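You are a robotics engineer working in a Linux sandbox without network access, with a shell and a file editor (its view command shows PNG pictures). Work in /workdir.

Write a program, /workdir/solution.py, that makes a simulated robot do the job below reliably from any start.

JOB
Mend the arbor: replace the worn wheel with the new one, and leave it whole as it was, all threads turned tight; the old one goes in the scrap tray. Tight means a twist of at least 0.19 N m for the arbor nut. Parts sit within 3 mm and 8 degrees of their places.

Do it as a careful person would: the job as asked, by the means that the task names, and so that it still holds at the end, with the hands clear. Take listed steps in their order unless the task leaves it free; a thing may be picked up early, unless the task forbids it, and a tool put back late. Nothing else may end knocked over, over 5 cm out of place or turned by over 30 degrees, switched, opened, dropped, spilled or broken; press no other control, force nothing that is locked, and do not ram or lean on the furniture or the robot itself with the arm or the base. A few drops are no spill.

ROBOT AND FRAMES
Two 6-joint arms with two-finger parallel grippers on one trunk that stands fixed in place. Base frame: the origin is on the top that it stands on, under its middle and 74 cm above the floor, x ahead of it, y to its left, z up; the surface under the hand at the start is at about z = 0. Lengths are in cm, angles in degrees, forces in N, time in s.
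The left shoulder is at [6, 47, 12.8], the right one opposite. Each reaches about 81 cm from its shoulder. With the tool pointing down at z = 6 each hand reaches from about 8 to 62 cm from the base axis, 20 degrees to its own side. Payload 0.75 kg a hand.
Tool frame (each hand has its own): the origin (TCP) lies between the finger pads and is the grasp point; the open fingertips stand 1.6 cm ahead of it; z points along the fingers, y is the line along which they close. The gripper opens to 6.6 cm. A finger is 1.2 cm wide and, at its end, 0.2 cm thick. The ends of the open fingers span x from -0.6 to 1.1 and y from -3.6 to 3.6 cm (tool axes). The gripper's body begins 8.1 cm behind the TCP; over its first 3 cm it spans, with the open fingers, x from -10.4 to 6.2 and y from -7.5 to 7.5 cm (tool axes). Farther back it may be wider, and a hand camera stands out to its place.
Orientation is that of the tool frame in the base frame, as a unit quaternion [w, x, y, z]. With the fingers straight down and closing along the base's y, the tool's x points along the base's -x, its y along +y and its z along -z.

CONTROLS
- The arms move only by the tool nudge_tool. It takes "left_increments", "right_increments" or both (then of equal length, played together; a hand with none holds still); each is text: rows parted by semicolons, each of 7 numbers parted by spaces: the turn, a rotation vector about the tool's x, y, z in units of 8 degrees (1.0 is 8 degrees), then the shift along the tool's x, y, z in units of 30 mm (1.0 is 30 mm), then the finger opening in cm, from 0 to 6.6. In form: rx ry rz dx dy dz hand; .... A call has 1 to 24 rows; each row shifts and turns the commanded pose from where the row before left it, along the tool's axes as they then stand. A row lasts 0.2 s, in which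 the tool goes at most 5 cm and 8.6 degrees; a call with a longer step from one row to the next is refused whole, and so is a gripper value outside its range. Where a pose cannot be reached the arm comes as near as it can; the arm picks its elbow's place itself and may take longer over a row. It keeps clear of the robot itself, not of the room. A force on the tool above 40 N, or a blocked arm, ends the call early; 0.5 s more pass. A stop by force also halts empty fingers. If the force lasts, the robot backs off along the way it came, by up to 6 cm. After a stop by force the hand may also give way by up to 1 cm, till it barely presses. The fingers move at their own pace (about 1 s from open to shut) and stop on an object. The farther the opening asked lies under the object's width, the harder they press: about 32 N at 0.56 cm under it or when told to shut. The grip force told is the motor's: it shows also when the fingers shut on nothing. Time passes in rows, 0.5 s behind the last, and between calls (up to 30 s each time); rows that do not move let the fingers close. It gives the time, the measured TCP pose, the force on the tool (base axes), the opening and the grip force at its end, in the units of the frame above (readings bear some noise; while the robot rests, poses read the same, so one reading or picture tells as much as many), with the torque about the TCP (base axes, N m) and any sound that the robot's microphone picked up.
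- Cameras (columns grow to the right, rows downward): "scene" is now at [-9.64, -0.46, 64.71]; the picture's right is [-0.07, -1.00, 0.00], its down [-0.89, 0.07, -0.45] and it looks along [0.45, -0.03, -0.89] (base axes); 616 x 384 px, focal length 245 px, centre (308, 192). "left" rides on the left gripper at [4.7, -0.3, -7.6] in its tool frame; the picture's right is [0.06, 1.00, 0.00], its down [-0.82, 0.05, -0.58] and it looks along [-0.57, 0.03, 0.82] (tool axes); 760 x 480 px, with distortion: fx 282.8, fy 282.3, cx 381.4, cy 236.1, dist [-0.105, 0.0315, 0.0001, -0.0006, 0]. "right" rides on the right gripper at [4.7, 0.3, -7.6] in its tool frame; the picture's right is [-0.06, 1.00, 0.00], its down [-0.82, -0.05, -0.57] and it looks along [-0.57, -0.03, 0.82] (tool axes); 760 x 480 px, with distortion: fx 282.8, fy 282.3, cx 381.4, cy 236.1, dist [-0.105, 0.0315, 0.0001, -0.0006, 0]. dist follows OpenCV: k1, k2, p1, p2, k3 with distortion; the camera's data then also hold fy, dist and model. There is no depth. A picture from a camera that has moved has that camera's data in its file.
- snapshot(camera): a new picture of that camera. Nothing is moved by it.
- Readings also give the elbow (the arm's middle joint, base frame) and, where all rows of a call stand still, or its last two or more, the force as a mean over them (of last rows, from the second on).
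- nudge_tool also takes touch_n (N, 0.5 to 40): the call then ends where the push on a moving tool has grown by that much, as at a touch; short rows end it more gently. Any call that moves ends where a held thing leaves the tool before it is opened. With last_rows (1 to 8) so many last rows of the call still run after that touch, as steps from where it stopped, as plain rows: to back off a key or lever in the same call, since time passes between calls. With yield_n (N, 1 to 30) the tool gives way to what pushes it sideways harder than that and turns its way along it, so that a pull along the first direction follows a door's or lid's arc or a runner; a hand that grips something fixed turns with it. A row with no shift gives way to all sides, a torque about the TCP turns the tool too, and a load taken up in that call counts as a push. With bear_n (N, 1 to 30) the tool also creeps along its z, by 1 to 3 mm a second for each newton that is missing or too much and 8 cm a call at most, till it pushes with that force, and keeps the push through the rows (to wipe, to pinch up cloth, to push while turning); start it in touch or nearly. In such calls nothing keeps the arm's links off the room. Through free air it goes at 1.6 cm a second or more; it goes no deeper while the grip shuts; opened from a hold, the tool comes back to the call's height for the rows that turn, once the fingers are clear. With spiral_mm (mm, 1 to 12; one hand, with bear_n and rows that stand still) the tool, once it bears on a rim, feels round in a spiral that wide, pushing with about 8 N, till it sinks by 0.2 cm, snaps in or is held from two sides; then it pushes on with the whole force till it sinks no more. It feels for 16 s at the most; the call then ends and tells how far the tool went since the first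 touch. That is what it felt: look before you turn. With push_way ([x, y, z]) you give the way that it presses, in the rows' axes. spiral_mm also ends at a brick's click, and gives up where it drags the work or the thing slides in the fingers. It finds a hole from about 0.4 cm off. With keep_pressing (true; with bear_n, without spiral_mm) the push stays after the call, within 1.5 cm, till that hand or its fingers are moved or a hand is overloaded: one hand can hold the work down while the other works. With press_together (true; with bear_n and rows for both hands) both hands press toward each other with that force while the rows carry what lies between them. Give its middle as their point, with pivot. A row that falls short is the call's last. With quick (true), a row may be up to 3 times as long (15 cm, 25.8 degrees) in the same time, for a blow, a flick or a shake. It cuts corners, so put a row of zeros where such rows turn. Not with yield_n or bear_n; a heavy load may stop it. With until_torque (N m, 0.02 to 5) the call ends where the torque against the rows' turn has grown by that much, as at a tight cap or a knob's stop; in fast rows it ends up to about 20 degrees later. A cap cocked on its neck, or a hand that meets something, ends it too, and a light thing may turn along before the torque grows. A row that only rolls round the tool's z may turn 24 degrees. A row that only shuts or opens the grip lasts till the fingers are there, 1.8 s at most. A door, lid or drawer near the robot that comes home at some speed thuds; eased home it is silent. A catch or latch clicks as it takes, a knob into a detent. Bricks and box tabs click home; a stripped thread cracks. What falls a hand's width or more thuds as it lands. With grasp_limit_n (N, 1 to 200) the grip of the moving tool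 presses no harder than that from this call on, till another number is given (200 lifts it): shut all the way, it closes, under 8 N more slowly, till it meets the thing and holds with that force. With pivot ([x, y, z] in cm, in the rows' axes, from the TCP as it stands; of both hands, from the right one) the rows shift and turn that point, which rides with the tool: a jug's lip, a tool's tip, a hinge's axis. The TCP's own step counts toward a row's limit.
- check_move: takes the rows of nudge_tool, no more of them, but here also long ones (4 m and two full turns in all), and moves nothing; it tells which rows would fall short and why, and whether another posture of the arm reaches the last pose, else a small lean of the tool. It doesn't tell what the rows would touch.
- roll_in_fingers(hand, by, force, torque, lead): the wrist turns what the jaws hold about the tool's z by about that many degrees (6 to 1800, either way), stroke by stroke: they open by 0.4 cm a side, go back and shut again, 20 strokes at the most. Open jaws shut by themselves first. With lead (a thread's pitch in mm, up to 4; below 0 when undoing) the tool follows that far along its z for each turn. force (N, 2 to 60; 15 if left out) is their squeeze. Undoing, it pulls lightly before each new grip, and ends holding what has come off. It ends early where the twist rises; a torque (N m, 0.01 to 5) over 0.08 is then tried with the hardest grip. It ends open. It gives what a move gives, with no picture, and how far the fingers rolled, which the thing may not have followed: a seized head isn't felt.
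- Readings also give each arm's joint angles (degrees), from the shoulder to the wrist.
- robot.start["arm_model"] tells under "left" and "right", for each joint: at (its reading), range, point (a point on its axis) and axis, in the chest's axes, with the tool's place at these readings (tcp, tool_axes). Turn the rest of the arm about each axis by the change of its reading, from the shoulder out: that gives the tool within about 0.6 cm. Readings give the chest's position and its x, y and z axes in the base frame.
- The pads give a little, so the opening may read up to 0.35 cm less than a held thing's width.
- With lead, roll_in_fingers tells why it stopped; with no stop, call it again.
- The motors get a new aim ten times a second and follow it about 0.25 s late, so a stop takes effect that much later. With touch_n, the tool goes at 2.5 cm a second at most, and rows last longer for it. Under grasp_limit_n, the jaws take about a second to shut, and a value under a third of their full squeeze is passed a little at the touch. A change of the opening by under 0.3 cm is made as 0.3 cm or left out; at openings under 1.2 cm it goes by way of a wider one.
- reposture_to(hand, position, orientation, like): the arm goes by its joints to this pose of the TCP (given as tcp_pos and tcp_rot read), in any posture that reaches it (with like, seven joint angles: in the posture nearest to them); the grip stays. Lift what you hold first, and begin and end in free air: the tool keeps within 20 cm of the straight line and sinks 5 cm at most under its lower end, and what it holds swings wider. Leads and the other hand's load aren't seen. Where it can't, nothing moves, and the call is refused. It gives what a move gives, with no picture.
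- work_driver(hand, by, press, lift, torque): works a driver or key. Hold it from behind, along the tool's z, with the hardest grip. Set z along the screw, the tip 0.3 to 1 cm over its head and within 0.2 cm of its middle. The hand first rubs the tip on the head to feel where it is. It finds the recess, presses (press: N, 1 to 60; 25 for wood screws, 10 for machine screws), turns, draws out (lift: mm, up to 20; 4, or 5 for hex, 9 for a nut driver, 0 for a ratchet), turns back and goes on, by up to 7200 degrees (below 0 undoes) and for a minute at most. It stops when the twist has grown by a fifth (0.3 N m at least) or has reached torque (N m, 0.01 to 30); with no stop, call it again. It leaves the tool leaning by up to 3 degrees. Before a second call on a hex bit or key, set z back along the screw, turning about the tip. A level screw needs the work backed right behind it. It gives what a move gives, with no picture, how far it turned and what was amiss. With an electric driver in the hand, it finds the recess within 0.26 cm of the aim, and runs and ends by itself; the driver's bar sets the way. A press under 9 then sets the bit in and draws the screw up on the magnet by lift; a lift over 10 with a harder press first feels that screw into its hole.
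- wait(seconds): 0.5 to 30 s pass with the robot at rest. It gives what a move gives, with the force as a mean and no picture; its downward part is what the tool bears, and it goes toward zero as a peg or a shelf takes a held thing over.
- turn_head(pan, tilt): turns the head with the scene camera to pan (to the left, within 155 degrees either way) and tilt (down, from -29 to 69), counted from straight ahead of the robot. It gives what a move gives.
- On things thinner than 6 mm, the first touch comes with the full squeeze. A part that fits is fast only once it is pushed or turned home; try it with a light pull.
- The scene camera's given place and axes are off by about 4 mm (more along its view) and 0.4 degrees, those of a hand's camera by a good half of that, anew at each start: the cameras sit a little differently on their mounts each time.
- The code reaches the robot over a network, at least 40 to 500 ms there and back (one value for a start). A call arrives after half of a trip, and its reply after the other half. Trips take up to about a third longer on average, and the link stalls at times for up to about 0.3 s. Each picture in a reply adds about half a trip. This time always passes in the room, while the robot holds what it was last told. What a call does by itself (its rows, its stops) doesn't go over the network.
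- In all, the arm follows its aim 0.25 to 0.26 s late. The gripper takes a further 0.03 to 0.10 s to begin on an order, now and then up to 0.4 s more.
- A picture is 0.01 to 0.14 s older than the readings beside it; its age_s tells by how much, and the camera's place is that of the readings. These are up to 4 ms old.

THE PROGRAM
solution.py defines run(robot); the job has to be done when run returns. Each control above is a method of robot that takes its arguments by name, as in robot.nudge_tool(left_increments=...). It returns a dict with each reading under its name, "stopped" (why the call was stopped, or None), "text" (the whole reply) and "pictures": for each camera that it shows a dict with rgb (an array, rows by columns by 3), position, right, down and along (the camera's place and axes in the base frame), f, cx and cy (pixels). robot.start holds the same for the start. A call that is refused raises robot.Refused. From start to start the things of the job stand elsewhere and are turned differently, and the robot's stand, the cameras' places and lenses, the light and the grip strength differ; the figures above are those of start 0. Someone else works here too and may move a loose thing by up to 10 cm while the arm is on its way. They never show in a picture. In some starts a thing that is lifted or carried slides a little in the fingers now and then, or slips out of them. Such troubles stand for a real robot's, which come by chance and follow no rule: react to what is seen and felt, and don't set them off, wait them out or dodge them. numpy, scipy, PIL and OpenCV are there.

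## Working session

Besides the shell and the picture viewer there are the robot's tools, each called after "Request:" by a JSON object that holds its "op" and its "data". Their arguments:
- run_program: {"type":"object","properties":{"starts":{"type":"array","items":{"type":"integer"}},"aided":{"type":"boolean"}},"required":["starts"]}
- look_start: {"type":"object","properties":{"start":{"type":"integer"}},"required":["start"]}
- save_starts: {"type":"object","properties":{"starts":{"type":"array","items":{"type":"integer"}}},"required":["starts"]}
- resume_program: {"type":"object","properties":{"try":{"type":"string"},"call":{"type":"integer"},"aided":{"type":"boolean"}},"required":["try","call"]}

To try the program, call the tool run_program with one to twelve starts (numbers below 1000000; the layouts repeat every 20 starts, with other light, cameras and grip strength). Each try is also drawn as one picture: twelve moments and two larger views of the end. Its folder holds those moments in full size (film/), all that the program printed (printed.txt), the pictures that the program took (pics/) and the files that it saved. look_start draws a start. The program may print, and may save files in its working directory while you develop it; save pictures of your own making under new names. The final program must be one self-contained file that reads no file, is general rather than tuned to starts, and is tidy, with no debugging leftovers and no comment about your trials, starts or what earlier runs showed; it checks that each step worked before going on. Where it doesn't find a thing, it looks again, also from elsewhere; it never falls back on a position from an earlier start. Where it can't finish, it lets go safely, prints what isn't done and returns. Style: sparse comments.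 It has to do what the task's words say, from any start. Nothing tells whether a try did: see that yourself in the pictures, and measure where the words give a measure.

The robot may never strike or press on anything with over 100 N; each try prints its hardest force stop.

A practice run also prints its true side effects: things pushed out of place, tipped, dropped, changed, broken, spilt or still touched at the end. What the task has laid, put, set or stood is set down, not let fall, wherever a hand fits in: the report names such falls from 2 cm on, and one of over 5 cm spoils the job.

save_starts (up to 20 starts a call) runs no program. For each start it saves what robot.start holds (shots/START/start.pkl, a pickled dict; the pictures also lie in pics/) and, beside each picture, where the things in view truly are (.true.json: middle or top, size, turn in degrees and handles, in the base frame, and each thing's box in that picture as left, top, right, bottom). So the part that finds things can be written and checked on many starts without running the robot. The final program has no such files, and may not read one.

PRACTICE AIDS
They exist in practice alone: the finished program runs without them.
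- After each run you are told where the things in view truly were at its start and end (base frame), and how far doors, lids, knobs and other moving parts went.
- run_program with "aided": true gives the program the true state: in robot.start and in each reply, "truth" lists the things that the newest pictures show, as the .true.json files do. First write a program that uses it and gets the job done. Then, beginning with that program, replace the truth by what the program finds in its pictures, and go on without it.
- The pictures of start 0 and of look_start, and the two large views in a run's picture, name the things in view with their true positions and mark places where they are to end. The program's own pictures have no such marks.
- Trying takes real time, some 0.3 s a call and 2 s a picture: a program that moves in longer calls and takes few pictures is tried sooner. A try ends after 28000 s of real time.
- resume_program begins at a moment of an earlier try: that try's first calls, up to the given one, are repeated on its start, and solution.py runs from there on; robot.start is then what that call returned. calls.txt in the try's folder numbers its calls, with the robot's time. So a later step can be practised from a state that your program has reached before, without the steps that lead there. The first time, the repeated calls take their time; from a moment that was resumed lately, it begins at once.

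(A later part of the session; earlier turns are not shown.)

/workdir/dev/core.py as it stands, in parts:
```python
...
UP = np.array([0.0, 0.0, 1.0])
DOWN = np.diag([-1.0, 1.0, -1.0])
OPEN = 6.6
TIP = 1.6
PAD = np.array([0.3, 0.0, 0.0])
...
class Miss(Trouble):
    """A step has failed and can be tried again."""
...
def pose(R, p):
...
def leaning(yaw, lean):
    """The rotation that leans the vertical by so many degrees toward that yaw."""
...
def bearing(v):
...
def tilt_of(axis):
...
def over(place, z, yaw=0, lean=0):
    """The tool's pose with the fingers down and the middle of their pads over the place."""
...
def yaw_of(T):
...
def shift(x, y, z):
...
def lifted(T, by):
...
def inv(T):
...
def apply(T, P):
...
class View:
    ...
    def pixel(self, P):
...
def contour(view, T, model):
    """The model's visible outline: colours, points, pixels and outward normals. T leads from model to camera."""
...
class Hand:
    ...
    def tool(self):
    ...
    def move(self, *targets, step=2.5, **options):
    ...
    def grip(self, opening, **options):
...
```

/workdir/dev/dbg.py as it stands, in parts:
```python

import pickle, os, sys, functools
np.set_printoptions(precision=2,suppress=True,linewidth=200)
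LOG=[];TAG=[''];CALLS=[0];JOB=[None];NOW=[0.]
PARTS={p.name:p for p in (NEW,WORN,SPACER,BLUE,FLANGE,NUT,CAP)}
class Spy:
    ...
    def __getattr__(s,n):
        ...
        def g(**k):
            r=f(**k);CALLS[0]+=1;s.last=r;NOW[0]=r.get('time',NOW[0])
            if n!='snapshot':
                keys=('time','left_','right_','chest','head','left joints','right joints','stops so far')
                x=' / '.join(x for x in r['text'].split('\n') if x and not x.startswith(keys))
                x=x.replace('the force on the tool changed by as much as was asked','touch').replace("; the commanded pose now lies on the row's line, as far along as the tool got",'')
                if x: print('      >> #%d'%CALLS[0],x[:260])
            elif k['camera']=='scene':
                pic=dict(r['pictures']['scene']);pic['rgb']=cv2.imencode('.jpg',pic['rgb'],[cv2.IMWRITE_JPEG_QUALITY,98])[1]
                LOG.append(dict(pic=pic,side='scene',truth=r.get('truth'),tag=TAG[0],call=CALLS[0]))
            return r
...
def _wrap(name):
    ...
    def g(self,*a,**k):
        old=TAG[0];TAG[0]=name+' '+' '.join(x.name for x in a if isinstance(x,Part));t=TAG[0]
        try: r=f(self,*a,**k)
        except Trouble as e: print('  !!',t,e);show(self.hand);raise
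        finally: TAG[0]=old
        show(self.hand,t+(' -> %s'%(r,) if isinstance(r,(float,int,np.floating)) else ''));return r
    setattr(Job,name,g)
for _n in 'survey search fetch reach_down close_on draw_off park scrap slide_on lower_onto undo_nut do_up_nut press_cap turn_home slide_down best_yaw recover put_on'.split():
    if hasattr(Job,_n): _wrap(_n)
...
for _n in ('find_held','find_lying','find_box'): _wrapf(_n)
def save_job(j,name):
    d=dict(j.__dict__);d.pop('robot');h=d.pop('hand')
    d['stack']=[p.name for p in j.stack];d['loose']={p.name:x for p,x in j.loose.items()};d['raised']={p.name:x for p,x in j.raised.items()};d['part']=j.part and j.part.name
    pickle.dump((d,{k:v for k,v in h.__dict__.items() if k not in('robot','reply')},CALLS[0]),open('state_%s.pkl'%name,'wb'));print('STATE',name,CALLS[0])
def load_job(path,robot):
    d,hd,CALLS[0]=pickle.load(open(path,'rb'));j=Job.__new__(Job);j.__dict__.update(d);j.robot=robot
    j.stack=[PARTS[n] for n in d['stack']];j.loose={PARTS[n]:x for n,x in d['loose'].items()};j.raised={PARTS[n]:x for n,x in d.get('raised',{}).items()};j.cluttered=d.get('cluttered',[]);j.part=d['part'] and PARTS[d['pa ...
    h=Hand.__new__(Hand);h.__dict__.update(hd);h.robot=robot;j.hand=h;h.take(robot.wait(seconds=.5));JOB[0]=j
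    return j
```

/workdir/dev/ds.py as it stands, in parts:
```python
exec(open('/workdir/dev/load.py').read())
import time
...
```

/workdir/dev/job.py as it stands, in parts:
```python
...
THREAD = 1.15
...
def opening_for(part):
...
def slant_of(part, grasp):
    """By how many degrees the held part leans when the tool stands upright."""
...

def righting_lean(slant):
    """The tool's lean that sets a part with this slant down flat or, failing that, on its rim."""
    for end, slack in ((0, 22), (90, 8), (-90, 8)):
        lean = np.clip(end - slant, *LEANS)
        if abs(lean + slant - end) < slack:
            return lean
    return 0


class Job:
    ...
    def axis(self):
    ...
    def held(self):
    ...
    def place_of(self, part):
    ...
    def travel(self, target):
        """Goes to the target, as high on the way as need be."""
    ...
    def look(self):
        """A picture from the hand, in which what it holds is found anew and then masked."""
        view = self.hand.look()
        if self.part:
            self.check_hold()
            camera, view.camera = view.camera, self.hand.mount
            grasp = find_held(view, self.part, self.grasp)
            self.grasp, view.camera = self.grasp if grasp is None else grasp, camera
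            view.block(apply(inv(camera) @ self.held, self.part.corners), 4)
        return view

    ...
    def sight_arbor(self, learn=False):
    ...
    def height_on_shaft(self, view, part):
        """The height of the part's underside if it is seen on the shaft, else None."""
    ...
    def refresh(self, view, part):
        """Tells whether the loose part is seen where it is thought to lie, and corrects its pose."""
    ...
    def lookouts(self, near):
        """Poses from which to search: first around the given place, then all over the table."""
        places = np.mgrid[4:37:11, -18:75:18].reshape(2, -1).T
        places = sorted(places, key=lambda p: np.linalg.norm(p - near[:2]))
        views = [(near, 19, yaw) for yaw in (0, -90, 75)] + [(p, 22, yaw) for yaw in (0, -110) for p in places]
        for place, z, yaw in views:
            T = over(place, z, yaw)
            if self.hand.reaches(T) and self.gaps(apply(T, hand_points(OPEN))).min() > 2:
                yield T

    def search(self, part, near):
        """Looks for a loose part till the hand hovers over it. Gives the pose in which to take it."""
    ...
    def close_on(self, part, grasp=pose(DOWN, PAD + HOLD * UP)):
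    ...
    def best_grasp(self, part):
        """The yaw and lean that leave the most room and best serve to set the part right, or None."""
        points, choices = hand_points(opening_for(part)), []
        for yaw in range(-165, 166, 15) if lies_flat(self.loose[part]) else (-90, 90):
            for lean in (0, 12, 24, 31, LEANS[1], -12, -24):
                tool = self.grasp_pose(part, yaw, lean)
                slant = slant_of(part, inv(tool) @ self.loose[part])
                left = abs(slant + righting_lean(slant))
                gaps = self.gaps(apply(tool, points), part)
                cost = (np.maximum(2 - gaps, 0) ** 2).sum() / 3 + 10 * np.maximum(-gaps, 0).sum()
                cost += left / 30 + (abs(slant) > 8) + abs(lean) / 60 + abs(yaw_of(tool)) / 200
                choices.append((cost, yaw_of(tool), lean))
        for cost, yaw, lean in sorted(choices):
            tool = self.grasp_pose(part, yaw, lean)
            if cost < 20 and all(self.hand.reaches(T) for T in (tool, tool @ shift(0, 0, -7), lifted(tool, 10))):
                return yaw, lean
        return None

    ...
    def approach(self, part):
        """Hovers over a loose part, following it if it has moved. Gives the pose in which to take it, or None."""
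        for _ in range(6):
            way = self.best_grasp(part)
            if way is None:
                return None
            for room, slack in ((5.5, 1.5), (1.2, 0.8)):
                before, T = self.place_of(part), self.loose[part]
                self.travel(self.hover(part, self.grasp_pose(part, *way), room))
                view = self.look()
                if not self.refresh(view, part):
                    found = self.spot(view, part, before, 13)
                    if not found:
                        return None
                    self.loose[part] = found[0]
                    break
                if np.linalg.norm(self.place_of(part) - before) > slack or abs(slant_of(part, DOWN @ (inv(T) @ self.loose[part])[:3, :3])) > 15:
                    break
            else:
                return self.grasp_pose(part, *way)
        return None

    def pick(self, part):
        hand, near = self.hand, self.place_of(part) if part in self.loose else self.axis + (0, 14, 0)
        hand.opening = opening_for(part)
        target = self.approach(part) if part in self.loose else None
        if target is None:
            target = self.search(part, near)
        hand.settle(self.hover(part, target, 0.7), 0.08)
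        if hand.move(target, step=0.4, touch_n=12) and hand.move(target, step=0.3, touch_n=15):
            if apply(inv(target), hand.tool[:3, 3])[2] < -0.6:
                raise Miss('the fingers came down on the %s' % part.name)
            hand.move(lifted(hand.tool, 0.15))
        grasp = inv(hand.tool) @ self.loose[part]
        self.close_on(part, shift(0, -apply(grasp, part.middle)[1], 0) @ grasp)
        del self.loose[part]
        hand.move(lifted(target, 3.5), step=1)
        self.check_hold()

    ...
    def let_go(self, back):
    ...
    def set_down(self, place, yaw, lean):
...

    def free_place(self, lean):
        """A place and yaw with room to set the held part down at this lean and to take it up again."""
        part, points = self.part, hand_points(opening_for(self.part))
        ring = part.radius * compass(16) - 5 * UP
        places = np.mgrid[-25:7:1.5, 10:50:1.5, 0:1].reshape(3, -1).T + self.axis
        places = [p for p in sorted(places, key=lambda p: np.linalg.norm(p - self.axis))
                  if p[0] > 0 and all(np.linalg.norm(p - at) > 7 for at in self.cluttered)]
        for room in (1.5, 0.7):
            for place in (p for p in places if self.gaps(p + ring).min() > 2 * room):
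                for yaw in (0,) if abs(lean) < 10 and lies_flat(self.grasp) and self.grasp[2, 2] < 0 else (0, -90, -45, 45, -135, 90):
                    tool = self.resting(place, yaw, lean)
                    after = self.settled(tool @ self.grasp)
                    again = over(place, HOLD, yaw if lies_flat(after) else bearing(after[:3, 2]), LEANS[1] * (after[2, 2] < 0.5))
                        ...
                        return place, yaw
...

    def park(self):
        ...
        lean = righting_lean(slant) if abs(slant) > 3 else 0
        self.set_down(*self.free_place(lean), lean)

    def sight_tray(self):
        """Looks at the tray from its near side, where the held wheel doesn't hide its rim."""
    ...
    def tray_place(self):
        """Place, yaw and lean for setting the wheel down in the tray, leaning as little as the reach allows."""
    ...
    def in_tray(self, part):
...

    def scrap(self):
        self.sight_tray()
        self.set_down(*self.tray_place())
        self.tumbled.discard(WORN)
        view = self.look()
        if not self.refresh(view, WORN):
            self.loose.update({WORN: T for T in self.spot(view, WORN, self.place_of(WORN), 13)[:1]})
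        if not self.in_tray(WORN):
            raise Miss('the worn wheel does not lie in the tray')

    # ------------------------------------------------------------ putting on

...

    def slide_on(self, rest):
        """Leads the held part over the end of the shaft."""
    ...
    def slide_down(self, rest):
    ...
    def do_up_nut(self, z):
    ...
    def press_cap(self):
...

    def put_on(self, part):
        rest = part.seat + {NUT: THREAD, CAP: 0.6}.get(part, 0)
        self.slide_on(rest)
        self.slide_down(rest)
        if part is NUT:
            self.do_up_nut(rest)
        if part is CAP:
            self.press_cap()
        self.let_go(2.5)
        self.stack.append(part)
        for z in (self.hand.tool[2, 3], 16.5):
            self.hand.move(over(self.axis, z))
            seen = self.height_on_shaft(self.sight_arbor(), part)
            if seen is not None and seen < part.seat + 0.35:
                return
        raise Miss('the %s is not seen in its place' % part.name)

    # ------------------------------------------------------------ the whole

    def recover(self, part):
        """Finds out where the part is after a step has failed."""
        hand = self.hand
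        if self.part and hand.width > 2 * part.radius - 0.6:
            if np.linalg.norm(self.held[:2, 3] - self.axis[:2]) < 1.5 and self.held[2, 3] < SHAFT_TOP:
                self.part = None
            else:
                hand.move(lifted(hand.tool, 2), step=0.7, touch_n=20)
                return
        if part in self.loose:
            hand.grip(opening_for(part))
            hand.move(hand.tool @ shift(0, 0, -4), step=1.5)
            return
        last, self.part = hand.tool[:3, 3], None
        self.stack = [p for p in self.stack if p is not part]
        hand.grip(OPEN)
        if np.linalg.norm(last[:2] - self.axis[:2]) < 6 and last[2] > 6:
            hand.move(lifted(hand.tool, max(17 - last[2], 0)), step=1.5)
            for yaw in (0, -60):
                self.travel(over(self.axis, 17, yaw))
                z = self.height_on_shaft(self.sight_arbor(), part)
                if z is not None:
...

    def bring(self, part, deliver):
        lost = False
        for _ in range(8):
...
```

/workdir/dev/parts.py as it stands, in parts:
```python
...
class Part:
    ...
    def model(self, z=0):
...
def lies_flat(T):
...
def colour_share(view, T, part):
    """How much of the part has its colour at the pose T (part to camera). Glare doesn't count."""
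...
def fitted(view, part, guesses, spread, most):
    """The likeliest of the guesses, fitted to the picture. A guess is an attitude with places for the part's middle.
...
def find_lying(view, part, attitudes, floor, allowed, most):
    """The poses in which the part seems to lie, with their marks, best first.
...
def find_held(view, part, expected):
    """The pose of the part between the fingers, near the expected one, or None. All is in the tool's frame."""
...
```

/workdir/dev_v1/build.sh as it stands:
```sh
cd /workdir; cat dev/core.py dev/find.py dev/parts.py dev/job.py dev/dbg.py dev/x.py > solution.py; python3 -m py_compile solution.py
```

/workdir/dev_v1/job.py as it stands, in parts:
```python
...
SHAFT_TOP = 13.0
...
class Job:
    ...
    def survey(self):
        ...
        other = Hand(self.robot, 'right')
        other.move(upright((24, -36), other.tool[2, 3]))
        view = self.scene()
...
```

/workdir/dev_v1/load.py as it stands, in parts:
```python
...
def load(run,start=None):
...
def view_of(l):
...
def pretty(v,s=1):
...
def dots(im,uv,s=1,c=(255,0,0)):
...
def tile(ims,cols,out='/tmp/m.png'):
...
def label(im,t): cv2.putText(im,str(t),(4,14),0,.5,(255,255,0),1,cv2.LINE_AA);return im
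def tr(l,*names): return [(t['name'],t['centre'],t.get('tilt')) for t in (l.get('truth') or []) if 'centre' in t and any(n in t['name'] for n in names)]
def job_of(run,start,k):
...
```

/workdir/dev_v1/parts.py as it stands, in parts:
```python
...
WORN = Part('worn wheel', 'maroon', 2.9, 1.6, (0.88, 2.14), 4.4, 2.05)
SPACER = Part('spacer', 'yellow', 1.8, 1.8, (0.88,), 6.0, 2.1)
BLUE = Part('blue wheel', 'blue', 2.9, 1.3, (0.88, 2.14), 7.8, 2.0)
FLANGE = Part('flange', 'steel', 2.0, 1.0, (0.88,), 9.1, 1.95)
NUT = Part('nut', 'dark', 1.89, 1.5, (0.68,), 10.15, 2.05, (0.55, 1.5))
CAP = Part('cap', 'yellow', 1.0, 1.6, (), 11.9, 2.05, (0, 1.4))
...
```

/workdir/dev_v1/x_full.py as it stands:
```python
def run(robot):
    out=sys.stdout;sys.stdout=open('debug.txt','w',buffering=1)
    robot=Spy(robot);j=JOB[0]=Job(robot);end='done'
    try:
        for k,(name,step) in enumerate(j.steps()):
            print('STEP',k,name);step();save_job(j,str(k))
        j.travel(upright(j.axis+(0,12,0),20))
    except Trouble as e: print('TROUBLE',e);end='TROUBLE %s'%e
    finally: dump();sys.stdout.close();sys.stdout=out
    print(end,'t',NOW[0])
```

```bash
cd /workdir; python3 - <<'E'
p='dev/job.py';s=open(p).read()
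def rep(a,b,n=1):
    global s
    assert s.count(a)>=1,a
    s=s.replace(a,b)
rep('''def righting_lean(''','''def in_fingers(part, T):
    """The pose that a part takes when the fingers close on it at T, all in the tool's frame."""
    R = DOWN @ leaning(0, slant_of(part, T))
    return pose(R, apply(T, part.middle) * (1, 0, 1) - R @ part.middle)


def righting_lean(''')
rep('''                if np.linalg.norm(self.place_of(part) - before) > slack or abs(slant_of(part, DOWN @ (inv(T) @ self.loose[part])[:3, :3])) > 15:
                    break
''','''                alike = T[:3, 2] @ self.loose[part][:3, 2]
                if np.linalg.norm(self.place_of(part) - before) > slack or (alike if part.one_way else abs(alike)) < 0.96:
                    break
''')
rep('''        grasp = inv(hand.tool) @ self.loose[part]
        self.close_on(part, shift(0, -apply(grasp, part.middle)[1], 0) @ grasp)
''','''        self.close_on(part, in_fingers(part, inv(hand.tool) @ self.loose[part]))
''')
rep('''self.grasp, view.camera = self.grasp if grasp is None else grasp, camera''','''self.grasp, view.camera = self.grasp if grasp is None else in_fingers(self.part, grasp), camera''')
rep('''                slant = slant_of(part, inv(tool) @ self.loose[part])
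                left = abs(slant + righting_lean(slant))
''','''                grasp = inv(tool) @ self.loose[part]
                slant = slant_of(part, grasp)
''')
rep('''                cost += left / 30 + (abs(slant) > 8) + abs(lean) / 60 + abs(yaw_of(tool)) / 200
''','''                cost += 10 * max(apply(grasp, part.middle)[2] - TIP, 0) + abs(lean) / 60 + abs(yaw_of(tool)) / 200
                cost += abs(slant + righting_lean(slant)) / 30 + (abs(slant) > 8)
''')
rep('''    def free_place(self, lean):
''','''    def free_place(self, lean, yaws):
''')
rep('''for yaw in (0,) if abs(lean) < 10 and lies_flat(self.grasp) and self.grasp[2, 2] < 0 else (0, -90, -45, 45, -135, 90):''','''for yaw in yaws:''')
rep('''        self.set_down(*self.free_place(lean), lean)''','''        self.set_down(*self.free_place(lean, (0,) if abs(slant) < 10 else (0, -90, -45, 45, -135, 90)), lean)''')
rep('np.mgrid[4:37:11, -18:75:18]','np.mgrid[3:37:11, -18:75:18]')
a=s.index('    def scrap(self)');b=s.index('    # ------------------------------------------------------------ putting on')
s=s[:a]+'''    def scrap(self):
        self.sight_tray()
        self.set_down(*self.tray_place())
        self.tumbled.discard(WORN)
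        for _ in range(2):
            if self.refresh(self.look(), WORN) and self.in_tray(WORN):
                return
            self.hand.move(self.hand.tool @ shift(0, 0, -4))
        raise Miss('the worn wheel is not seen in the tray')

'''+s[b:]
a=s.index('    def put_on(self');b=s.index('    def bring(self')
s=s[:a]+'''    def put_on(self, part):
        rest = part.seat + {NUT: THREAD, CAP: 0.6}.get(part, 0)
        self.slide_on(rest)
        self.slide_down(rest)
        self.stack.append(part)
        if part is NUT:
            self.do_up_nut(rest)
        if part is CAP:
            self.press_cap()
        felt, heights = self.held[2, 3], []
        self.let_go(2.5)
        for z in (self.hand.tool[2, 3], 17):
            self.hand.move(over(self.axis, z))
            heights.append(self.height_on_shaft(self.sight_arbor(), part))
            if heights[-1] is not None and heights[-1] < part.seat + 0.3:
                return
        if any(heights) or felt > part.seat + 0.4:
            raise Miss('the %s is not in its place' % part.name)

    # ------------------------------------------------------------ the whole

    def recover(self, part):
        """Finds out where the part is after a step has failed."""
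        hand, last = self.hand, self.hand.tool[:3, 3]
        near = np.linalg.norm(last[:2] - self.axis[:2])
        if self.part and hand.width > 2 * part.radius - 0.6 and part not in self.stack:
            hand.move(lifted(hand.tool, max(2, (SHAFT_TOP + 1.3 - self.held[2, 3]) * (near < 3))), step=0.7, touch_n=20)
            return
        self.part = None
        self.tumbled.add(part)
        hand.grip(opening_for(part) if part in self.loose else OPEN)
        hand.move(hand.tool @ shift(0, 0, -max(17 - last[2], 0) if near < 6 else -4 * (last[2] < 8)), step=1.5)
        if part in self.loose:
            return
        if part in self.stack or near < 12 and last[2] > 6:
            self.stack = [p for p in self.stack if p is not part]
            for yaw in (0, -60):
                self.travel(over(self.axis, 17, yaw))
                z = self.height_on_shaft(self.sight_arbor(), part)
                if z is not None:
                    self.stack.append(part)
                    self.tumbled.discard(part)
                    self.raised[part] = z if z > part.seat + 0.25 else part.seat
                    return
        self.search(part, last)

'''+s[b:]
open(p,'w').write(s)

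p='dev/dbg.py';s=open(p).read()
a=s.index("for _n in 'survey");b=s.index('def save_job')
s=s[:a]+'''for _n in 'survey first_sight search approach pick fetch reach_down close_on draw_off set_down park scrap slide_on undo_nut nut_lifts do_up_nut press_cap turn_home slide_down recover put_on'.split():
    if hasattr(Job,_n): _wrap(_n)
def _pp(T,p,o=0): return '%s t%.0f/%.0f'%(apply(T,p.middle)-o,tilt_of(T[:3,2]),bearing(T[:3,2]))
def _after(owner,name,f):
    old=owner[name] if isinstance(owner,dict) else getattr(owner,name)
    def g(*a,**k):
        r=old(*a,**k);print('      %s L%d'%(name,len(LOG)-1),f(r,*a));return r
    if isinstance(owner,dict): owner[name]=g
    else: setattr(owner,name,g)
_after(globals(),'find_held',lambda r,v,p,e:'%s %s'%(p.name,r is not None and '%s slant %.1f'%(r[:3,3],slant_of(p,r))))
_after(globals(),'find_box',lambda r,v,c,*a:'%s %s'%(c,r is not None and '%s %.0f'%(r[:3,3],bearing(r[:3,0]))))
_after(globals(),'find_lying',lambda r,v,p,*a:p.name+' '+' | '.join('%.2f c%.2f %s'%(m,colour_share(v,inv(v.camera)@T,p),_pp(T,p,JOB[0].axis)) for m,T in r[:3]))
_after(Job,'height_on_shaft',lambda r,j,v,p:'%s %s'%(p.name,r and round(r-p.seat,2)))
_after(Job,'best_grasp',lambda r,j,p:'%s %s'%(p.name,r and np.round(r)))
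_after(Job,'free_place',lambda r,j,lean,yaws:'%s %s lean %.0f'%(r[0]-j.axis,r[1],lean))
_after(Job,'tray_place',lambda r,j:'%s %.0f lean %.0f'%(r[0]-j.tray[:3,3],r[1],r[2]))
'''+s[b:]
s=s.replace("d['part']=j.part and j.part.name\n","d['part']=j.part and j.part.name;d['tumbled']=[p.name for p in j.tumbled]\n")
s=s.replace("j.loose={PARTS[n]:x for n,x in d['loose'].items()}","j.loose={PARTS[n]:x if x.ndim==2 else shift(*x) for n,x in d['loose'].items()};j.tumbled={PARTS[n] for n in d.get('tumbled',[])}")
s=s.replace("if x: print(","x=re.sub(r'stops so far: \\d+, the hardest at \\d+ N( / )?','',x)\n                if x: print(").replace("import pickle, os, sys, functools","import pickle, os, sys, functools, re")
s=s.replace("(' -> %s'%(r,) if isinstance(r,(float,int,np.floating)) else '')","(' -> %s'%(r,) if isinstance(r,(float,int,np.floating,np.bool_)) else '')")
open(p,'w').write(s)
p='dev/load.py';s=open(p).read()
s=s.replace("j.loose={PARTS[n]:x for n,x in d['loose'].items()}","j.loose={PARTS[n]:x if x.ndim==2 else shift(*x) for n,x in d['loose'].items()};j.tumbled=set();j.raised={};j.cluttered=[]")
s+='''def job_at(run,start,l):
    j=job_of(run,start,0);j.stack=[PARTS[n] for n in l['stack']];j.loose={PARTS[n]:x if x.ndim==2 else shift(*x) for n,x in l['loose'].items()}
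    j.part=l['part'] and PARTS[l['part']];j.grasp=l['grasp'];j.hand.q=l['q'];j.hand.width=l['width'];return j
'''
open(p,'w').write(s)
E
sed -i 's/upright(/over(/' dev/x_full.py
cat > /tmp/b.py <<'E'
exec(open('/workdir/dev/load.py').read())
import time
cv2.setNumThreads(1)
ORDER=[WORN,SPACER,BLUE,FLANGE,NUT,CAP]
def marks(j,view,part):
    middles = j.axis + part.middle + np.arange(part.seat - 0.2, SHAFT_TOP + 0.1, 0.05)[:, None] * UP
    guesses = [(R, middles) for R in [np.eye(3)] + [leaning(yaw, 15) for yaw in range(0, 360, 45)]]
    f=[(mark+.15*lies_flat(T),apply(T, part.middle)[2] - part.middle[2]-part.seat,colour_share(view,inv(view.camera)@T,part),tilt_of(T[:3,2])) for mark, T in fitted(view, part, guesses, lambda T: [0.06, 0.06, 0.2, 2, 2, 0.01], 4)]
    return sorted(f,reverse=True)[:1]
P={};N={};H=[];R={}
for s in map(int,sys.argv[1:]):
    L=load(18,s)
    for k,l in enumerate(L):
        if l['side']=='scene' or l.get('A') is None or l['tag'].startswith('survey'): continue
        j=job_at(18,s,l);v=view_of(l)
        if j.part:
            c=v.camera;v.camera=l['mount'];t0=time.time();g=find_held(v,j.part,pose(DOWN,PAD+2*UP));v.camera=c
            H.append('%s %s %.1fs'%(j.part.name[:4],g is not None and '%s %.1f'%(g[:3,3],slant_of(j.part,g)),time.time()-t0))
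        elif 'camera' in l:
            v.camera=l['camera']
            if j.stack and not l['tag'].startswith('recover'): P.setdefault(j.stack[-1].name,[]).extend(marks(j,v,j.stack[-1]) or [(0,0,0,0)])
            if len(j.stack)<6 and not l['tag'].startswith('recover'): N.setdefault(ORDER[len(j.stack)].name,[]).extend(marks(j,v,ORDER[len(j.stack)]) or [(0,0,0,0)])
        elif l['tag'].startswith(('fetch','scrap')):
            p=PARTS.get(l['tag'][6:],WORN)
            if p in j.loose:
                near=j.place_of(p);t0=time.time();f=find_lying(v,p,[np.eye(3)],j.floor,lambda P: np.linalg.norm((P - near)[:, :2], axis=1) < 2.5,1)
                R.setdefault(p.name,[]).append(f and '%.2f c%.2f z%.2f'%(f[0][0],colour_share(v,inv(v.camera)@f[0][1],p),f[0][1][2,3]))
print(*H,sep=' | ')
for t,D in (('POS',P),('NEG',N)):
    for n,x in D.items(): print(t,n,*['%.2f/%.2f/c%.2f/t%.0f'%a for a in x])
for n,x in R.items(): print('LYING',n,x)
E
OMP_NUM_THREADS=1 python3 /tmp/b.py 3 2 4 > /tmp/b1.log 2>&1 & OMP_NUM_THREADS=1 python3 /tmp/b.py 7 9 13 > /tmp/b2.log 2>&1; wait; cat /tmp/b1.log /tmp/b2.log
```

```text
cap [0.2  0.01 2.08] 0.2 0.2s | nut [ 0.22 -0.    2.13] 0.7 0.2s | flan [0.21 0.01 2.07] -1.3 0.2s | blue [0.35 0.01 2.1 ] 0.5 0.2s | spac [0.23 0.01 2.07] 0.2 0.4s | worn [0.26 0.02 1.88] 0.9 0.2s | worn [0.26 0.02 1.88] 0.8 0.3s | new  [0.25 0.02 2.04] 1.2 0.2s | spac [0.33 0.01 2.09] 0.3 0.2s | blue [0.26 0.01 1.93] 1.3 0.3s | flan [0.47 0.01 1.66] 8.6 0.2s | nut [-0.18  0.02  2.66] -9.6 0.2s | cap [0.28 0.01 2.  ] 0.5 0.1s | cap [0.3  0.01 1.92] 0.4 0.1s | nut [0.24 0.01 2.18] 0.6 0.2s | flan [ 0.9  -0.01  1.99] -1.7 0.2s | blue [0.18 0.01 1.92] 0.8 0.2s | spac [0.47 0.01 1.96] 0.7 0.2s | cap [0.29 0.   1.94] 0.3 0.2s | nut [0.28 0.01 1.77] 0.8 0.4s | flan [0.19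 0.   1.89] -1.1 0.2s | blue [ 0.35 -0.    1.95] 0.7 0.3s | spac [0.38 0.   1.94] -0.2 0.2s
POS cap 1.74/0.05/c0.98/t1 1.73/0.09/c0.98/t1 1.74/0.14/c0.96/t0 1.74/0.10/c0.98/t1 1.74/0.15/c0.97/t1 1.73/0.05/c0.98/t1 1.70/0.06/c0.97/t1
POS nut 1.40/0.10/c0.95/t2 1.18/0.40/c0.95/t16 1.29/0.10/c0.96/t1 1.32/0.09/c0.96/t1 1.22/0.04/c0.95/t1 1.34/1.32/c0.98/t13 1.53/1.14/c0.98/t1 1.18/0.32/c0.97/t14 1.32/0.06/c0.97/t1
POS flange 1.64/0.04/c0.99/t1 1.49/0.09/c0.99/t2 1.41/0.09/c0.99/t2 1.64/0.03/c0.99/t1 1.30/0.20/c0.96/t14 1.62/0.02/c0.99/t1 1.34/0.30/c0.96/t14
POS blue wheel 2.14/-0.03/c0.43/t1 1.77/0.03/c0.41/t1 1.81/0.03/c0.41/t1 1.99/0.01/c0.42/t0 1.75/0.04/c0.40/t1 2.11/-0.05/c0.42/t1 1.76/0.04/c0.40/t1
POS spacer 1.31/0.11/c0.70/t1 0.96/0.15/c0.70/t1 0.86/-0.01/c0.66/t1 1.22/1.14/c0.64/t1 1.12/0.12/c0.76/t1 1.29/0.15/c0.72/t1 0.98/0.15/c0.71/t1
POS worn wheel 1.57/-0.05/c0.35/t0 1.50/0.05/c0.36/t1 1.41/-0.07/c0.28/t1 1.42/0.05/c0.28/t1 1.48/-0.01/c0.32/t1 1.45/0.05/c0.35/t1
POS new wheel 1.60/0.07/c0.41/t1
NEG cap 0.73/0.40/c0.00/t16 0.00/0.00/c0.00/t0 0.00/0.00/c0.00/t0 0.00/0.00/c0.00/t0 0.00/0.00/c0.00/t0 0.00/0.00/c0.00/t0 0.00/0.00/c0.00/t0 0.00/0.00/c0.00/t0 0.00/0.00/c0.00/t0
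NEG nut 1.09/-0.37/c0.59/t14 0.00/0.00/c0.00/t0 0.91/-0.37/c0.86/t14 1.21/-0.37/c0.57/t15 0.00/0.00/c0.00/t0 1.26/-0.24/c0.53/t1 0.00/0.00/c0.00/t0
NEG flange 1.63/-0.27/c0.69/t14 1.00/-0.20/c0.63/t15 0.96/-0.22/c0.65/t15 1.56/-0.39/c0.38/t1 1.17/-0.45/c0.36/t1 1.55/-0.20/c0.51/t15 1.01/-0.18/c0.40/t15
NEG blue wheel 0.78/-0.44/c0.00/t16 0.00/0.00/c0.00/t0 0.00/0.00/c0.00/t0 0.80/-0.46/c0.00/t16 0.00/0.00/c0.00/t0 0.00/0.00/c0.00/t0 0.00/0.00/c0.00/t0
NEG spacer 0.68/-0.31/c0.22/t16 0.00/0.00/c0.00/t0 0.00/0.00/c0.00/t0 0.00/0.00/c0.00/t0 0.00/0.00/c0.00/t0 0.00/0.00/c0.00/t0 0.00/0.00/c0.00/t0
LYING worn wheel ['2.13 c0.42 z0.35']
LYING new wheel ['2.29 c0.47 z0.03', '2.25 c0.50 z0.06', '2.29 c0.47 z0.01', '2.26 c0.50 z0.04']
LYING spacer ['1.88 c0.79 z-0.07', '1.75 c0.82 z0.10']
LYING blue wheel ['2.32 c0.46 z0.00', '2.29 c0.48 z0.05']
LYING flange ['1.57 c1.00 z-0.12', []]
LYING nut ['1.60 c1.00 z0.03', '1.52 c1.00 z0.08']
LYING cap ['1.70 c0.93 z-0.00', '1.70 c0.94 z0.01']
cap [0.35 0.01 2.03] 0.7 0.1s | nut [0.39 0.   1.9 ] 1.0 0.2s | flan [ 0.06 -0.    2.22] 3.3 0.2s | blue [ 0.44 -0.    1.93] 0.6 0.3s | spac [0.29 0.01 1.97] 0.4 0.2s | worn [0.4  0.01 2.  ] 0.5 0.3s | new  [0.48 0.01 2.02] 1.2 0.4s | cap [0.21 0.01 2.18] 0.1 0.1s | nut [0.44 0.   1.7 ] 0.7 0.2s | flan [0.31 0.   1.88] -1.8 0.2s | blue [0.32 0.02 1.84] 0.7 0.3s | spac [ 0.23 -0.    2.17] -0.8 0.2s | cap [0.52 0.   1.59] -10.6 0.1s | nut [-0.2   0.02  2.69] -9.0 0.2s | flan [0.2  0.01 1.97] -1.6 0.2s | blue [0.28 0.01 1.91] 0.7 0.3s
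POS cap 1.74/0.08/c0.98/t1 1.72/0.07/c0.97/t1 1.71/0.07/c0.99/t1 1.69/0.07/c0.99/t1 1.75/0.10/c0.99/t1 1.75/0.09/c0.99/t1
POS nut 1.38/0.19/c0.97/t13 1.33/0.07/c0.97/t1 1.24/0.30/c0.95/t15 1.41/0.08/c0.96/t0 1.48/0.08/c0.96/t2 1.38/0.08/c0.96/t0
POS flange 1.72/0.00/c0.99/t1 1.40/0.14/c0.96/t15 1.42/0.04/c0.98/t15 1.28/0.47/c0.96/t15 1.46/0.15/c0.99/t1 1.54/0.29/c0.99/t0
POS blue wheel 2.09/-0.04/c0.45/t1 1.81/0.03/c0.40/t0 2.03/-0.00/c0.41/t1 1.73/0.05/c0.41/t1 2.14/-0.02/c0.42/t1 1.82/0.03/c0.40/t1
POS spacer 1.34/0.09/c0.70/t1 0.90/0.13/c0.71/t1 1.16/1.31/c0.63/t1 1.07/-0.01/c0.75/t1 1.15/0.17/c0.70/t1 1.15/0.03/c0.72/t1
POS worn wheel 1.55/-0.05/c0.29/t0 1.38/0.04/c0.34/t1 1.50/-0.03/c0.26/t0 1.34/0.04/c0.27/t1
POS new wheel 1.42/0.04/c0.38/t1
NEG cap 0.87/0.33/c0.00/t0 0.00/0.00/c0.00/t0 0.00/0.00/c0.00/t0 0.00/0.00/c0.00/t0 0.63/0.45/c0.00/t16 0.00/0.00/c0.00/t0
NEG nut 1.20/-0.35/c0.48/t15 0.00/0.00/c0.00/t0 0.75/-0.26/c0.63/t14 0.00/0.00/c0.00/t0 0.96/-0.25/c0.56/t15 0.89/-0.31/c0.86/t15
NEG flange 1.43/-0.27/c0.50/t14 0.98/-0.24/c0.41/t16 1.56/-0.26/c0.37/t14 0.96/-0.24/c0.37/t14 1.59/-0.22/c0.56/t14 0.98/-0.17/c0.44/t16
NEG blue wheel 0.87/-0.39/c0.00/t16 0.00/0.00/c0.00/t0 0.00/0.00/c0.00/t0 0.00/0.00/c0.00/t0 0.00/0.00/c0.00/t0 0.00/0.00/c0.00/t0
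NEG spacer 0.00/0.00/c0.00/t0 0.00/0.00/c0.00/t0 0.00/0.00/c0.00/t0 0.00/0.00/c0.00/t0 0.00/0.00/c0.00/t0
LYING worn wheel ['2.14 c0.36 z0.34']
LYING new wheel ['2.20 c0.71 z-0.15', '2.20 c0.59 z0.02']
LYING spacer ['1.80 c0.71 z-0.14', '1.82 c0.81 z0.08', '1.69 c0.49 z-0.12', '1.70 c0.37 z-0.16', '1.71 c0.50 z-0.10', '1.73 c0.48 z-0.16', '1.75 c0.50 z-0.17', []]
```

```bash
cd /workdir; cat > /tmp/v.py <<'E'
exec(open('/workdir/dev/load.py').read())
ims=[]
def draw(im,v,T,part,c):
    _,_,uv,_=contour(v,inv(v.camera)@T,part.model());dots(im,uv,2,c)
def crop(im,v,at,r=130):
    u=np.int32(v.pixel(at)*2);u=np.clip(u,r*1,np.array(im.shape[1::-1])-r);return im[u[1]-r:u[1]+r,u[0]-r:u[0]+r].copy()
for s,ks in ((3,(18,19,37)),(2,(21,22)),(7,(18,19)),(9,(18,19))):
    L=load(18,s)
    for k in ks:
        l=L[k];v=view_of(l);j=job_at(18,s,l);v.camera=l.get('camera',v.camera);im=pretty(v,2)
        ims.append(label(crop(im,v,j.axis+7.8*UP,190),'%d:%d %s'%(s,k,l['tag'])))
L=load(18,3);l=L[43];v=view_of(l);j=job_at(18,3,l);ims.append(label(crop(pretty(v,2),v,j.place_of(FLANGE),190),'fl'))
near=j.place_of(FLANGE);print(near,[(m,T[:3,3]) for m,T in find_lying(v,FLANGE,[np.eye(3)],j.floor,lambda P: np.linalg.norm((P - near)[:, :2], axis=1) < 2.5,3)])
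L=load(18,7)
for k,l in enumerate(L):
    if l['tag']=='fetch spacer':
        v=view_of(l);j=job_at(18,7,l);near=j.place_of(SPACER);f=find_lying(v,SPACER,[np.eye(3)],j.floor,lambda P: np.linalg.norm((P - near)[:, :2], axis=1) < 2.5,1)
        if not f: print(k,near,tr(l,'spacer'));ims.append(label(crop(pretty(v,2),v,near,190),k))
tile(ims,4)
E
python3 /tmp/v.py
```

```text
[ 9.73 21.72  0.38] []
```

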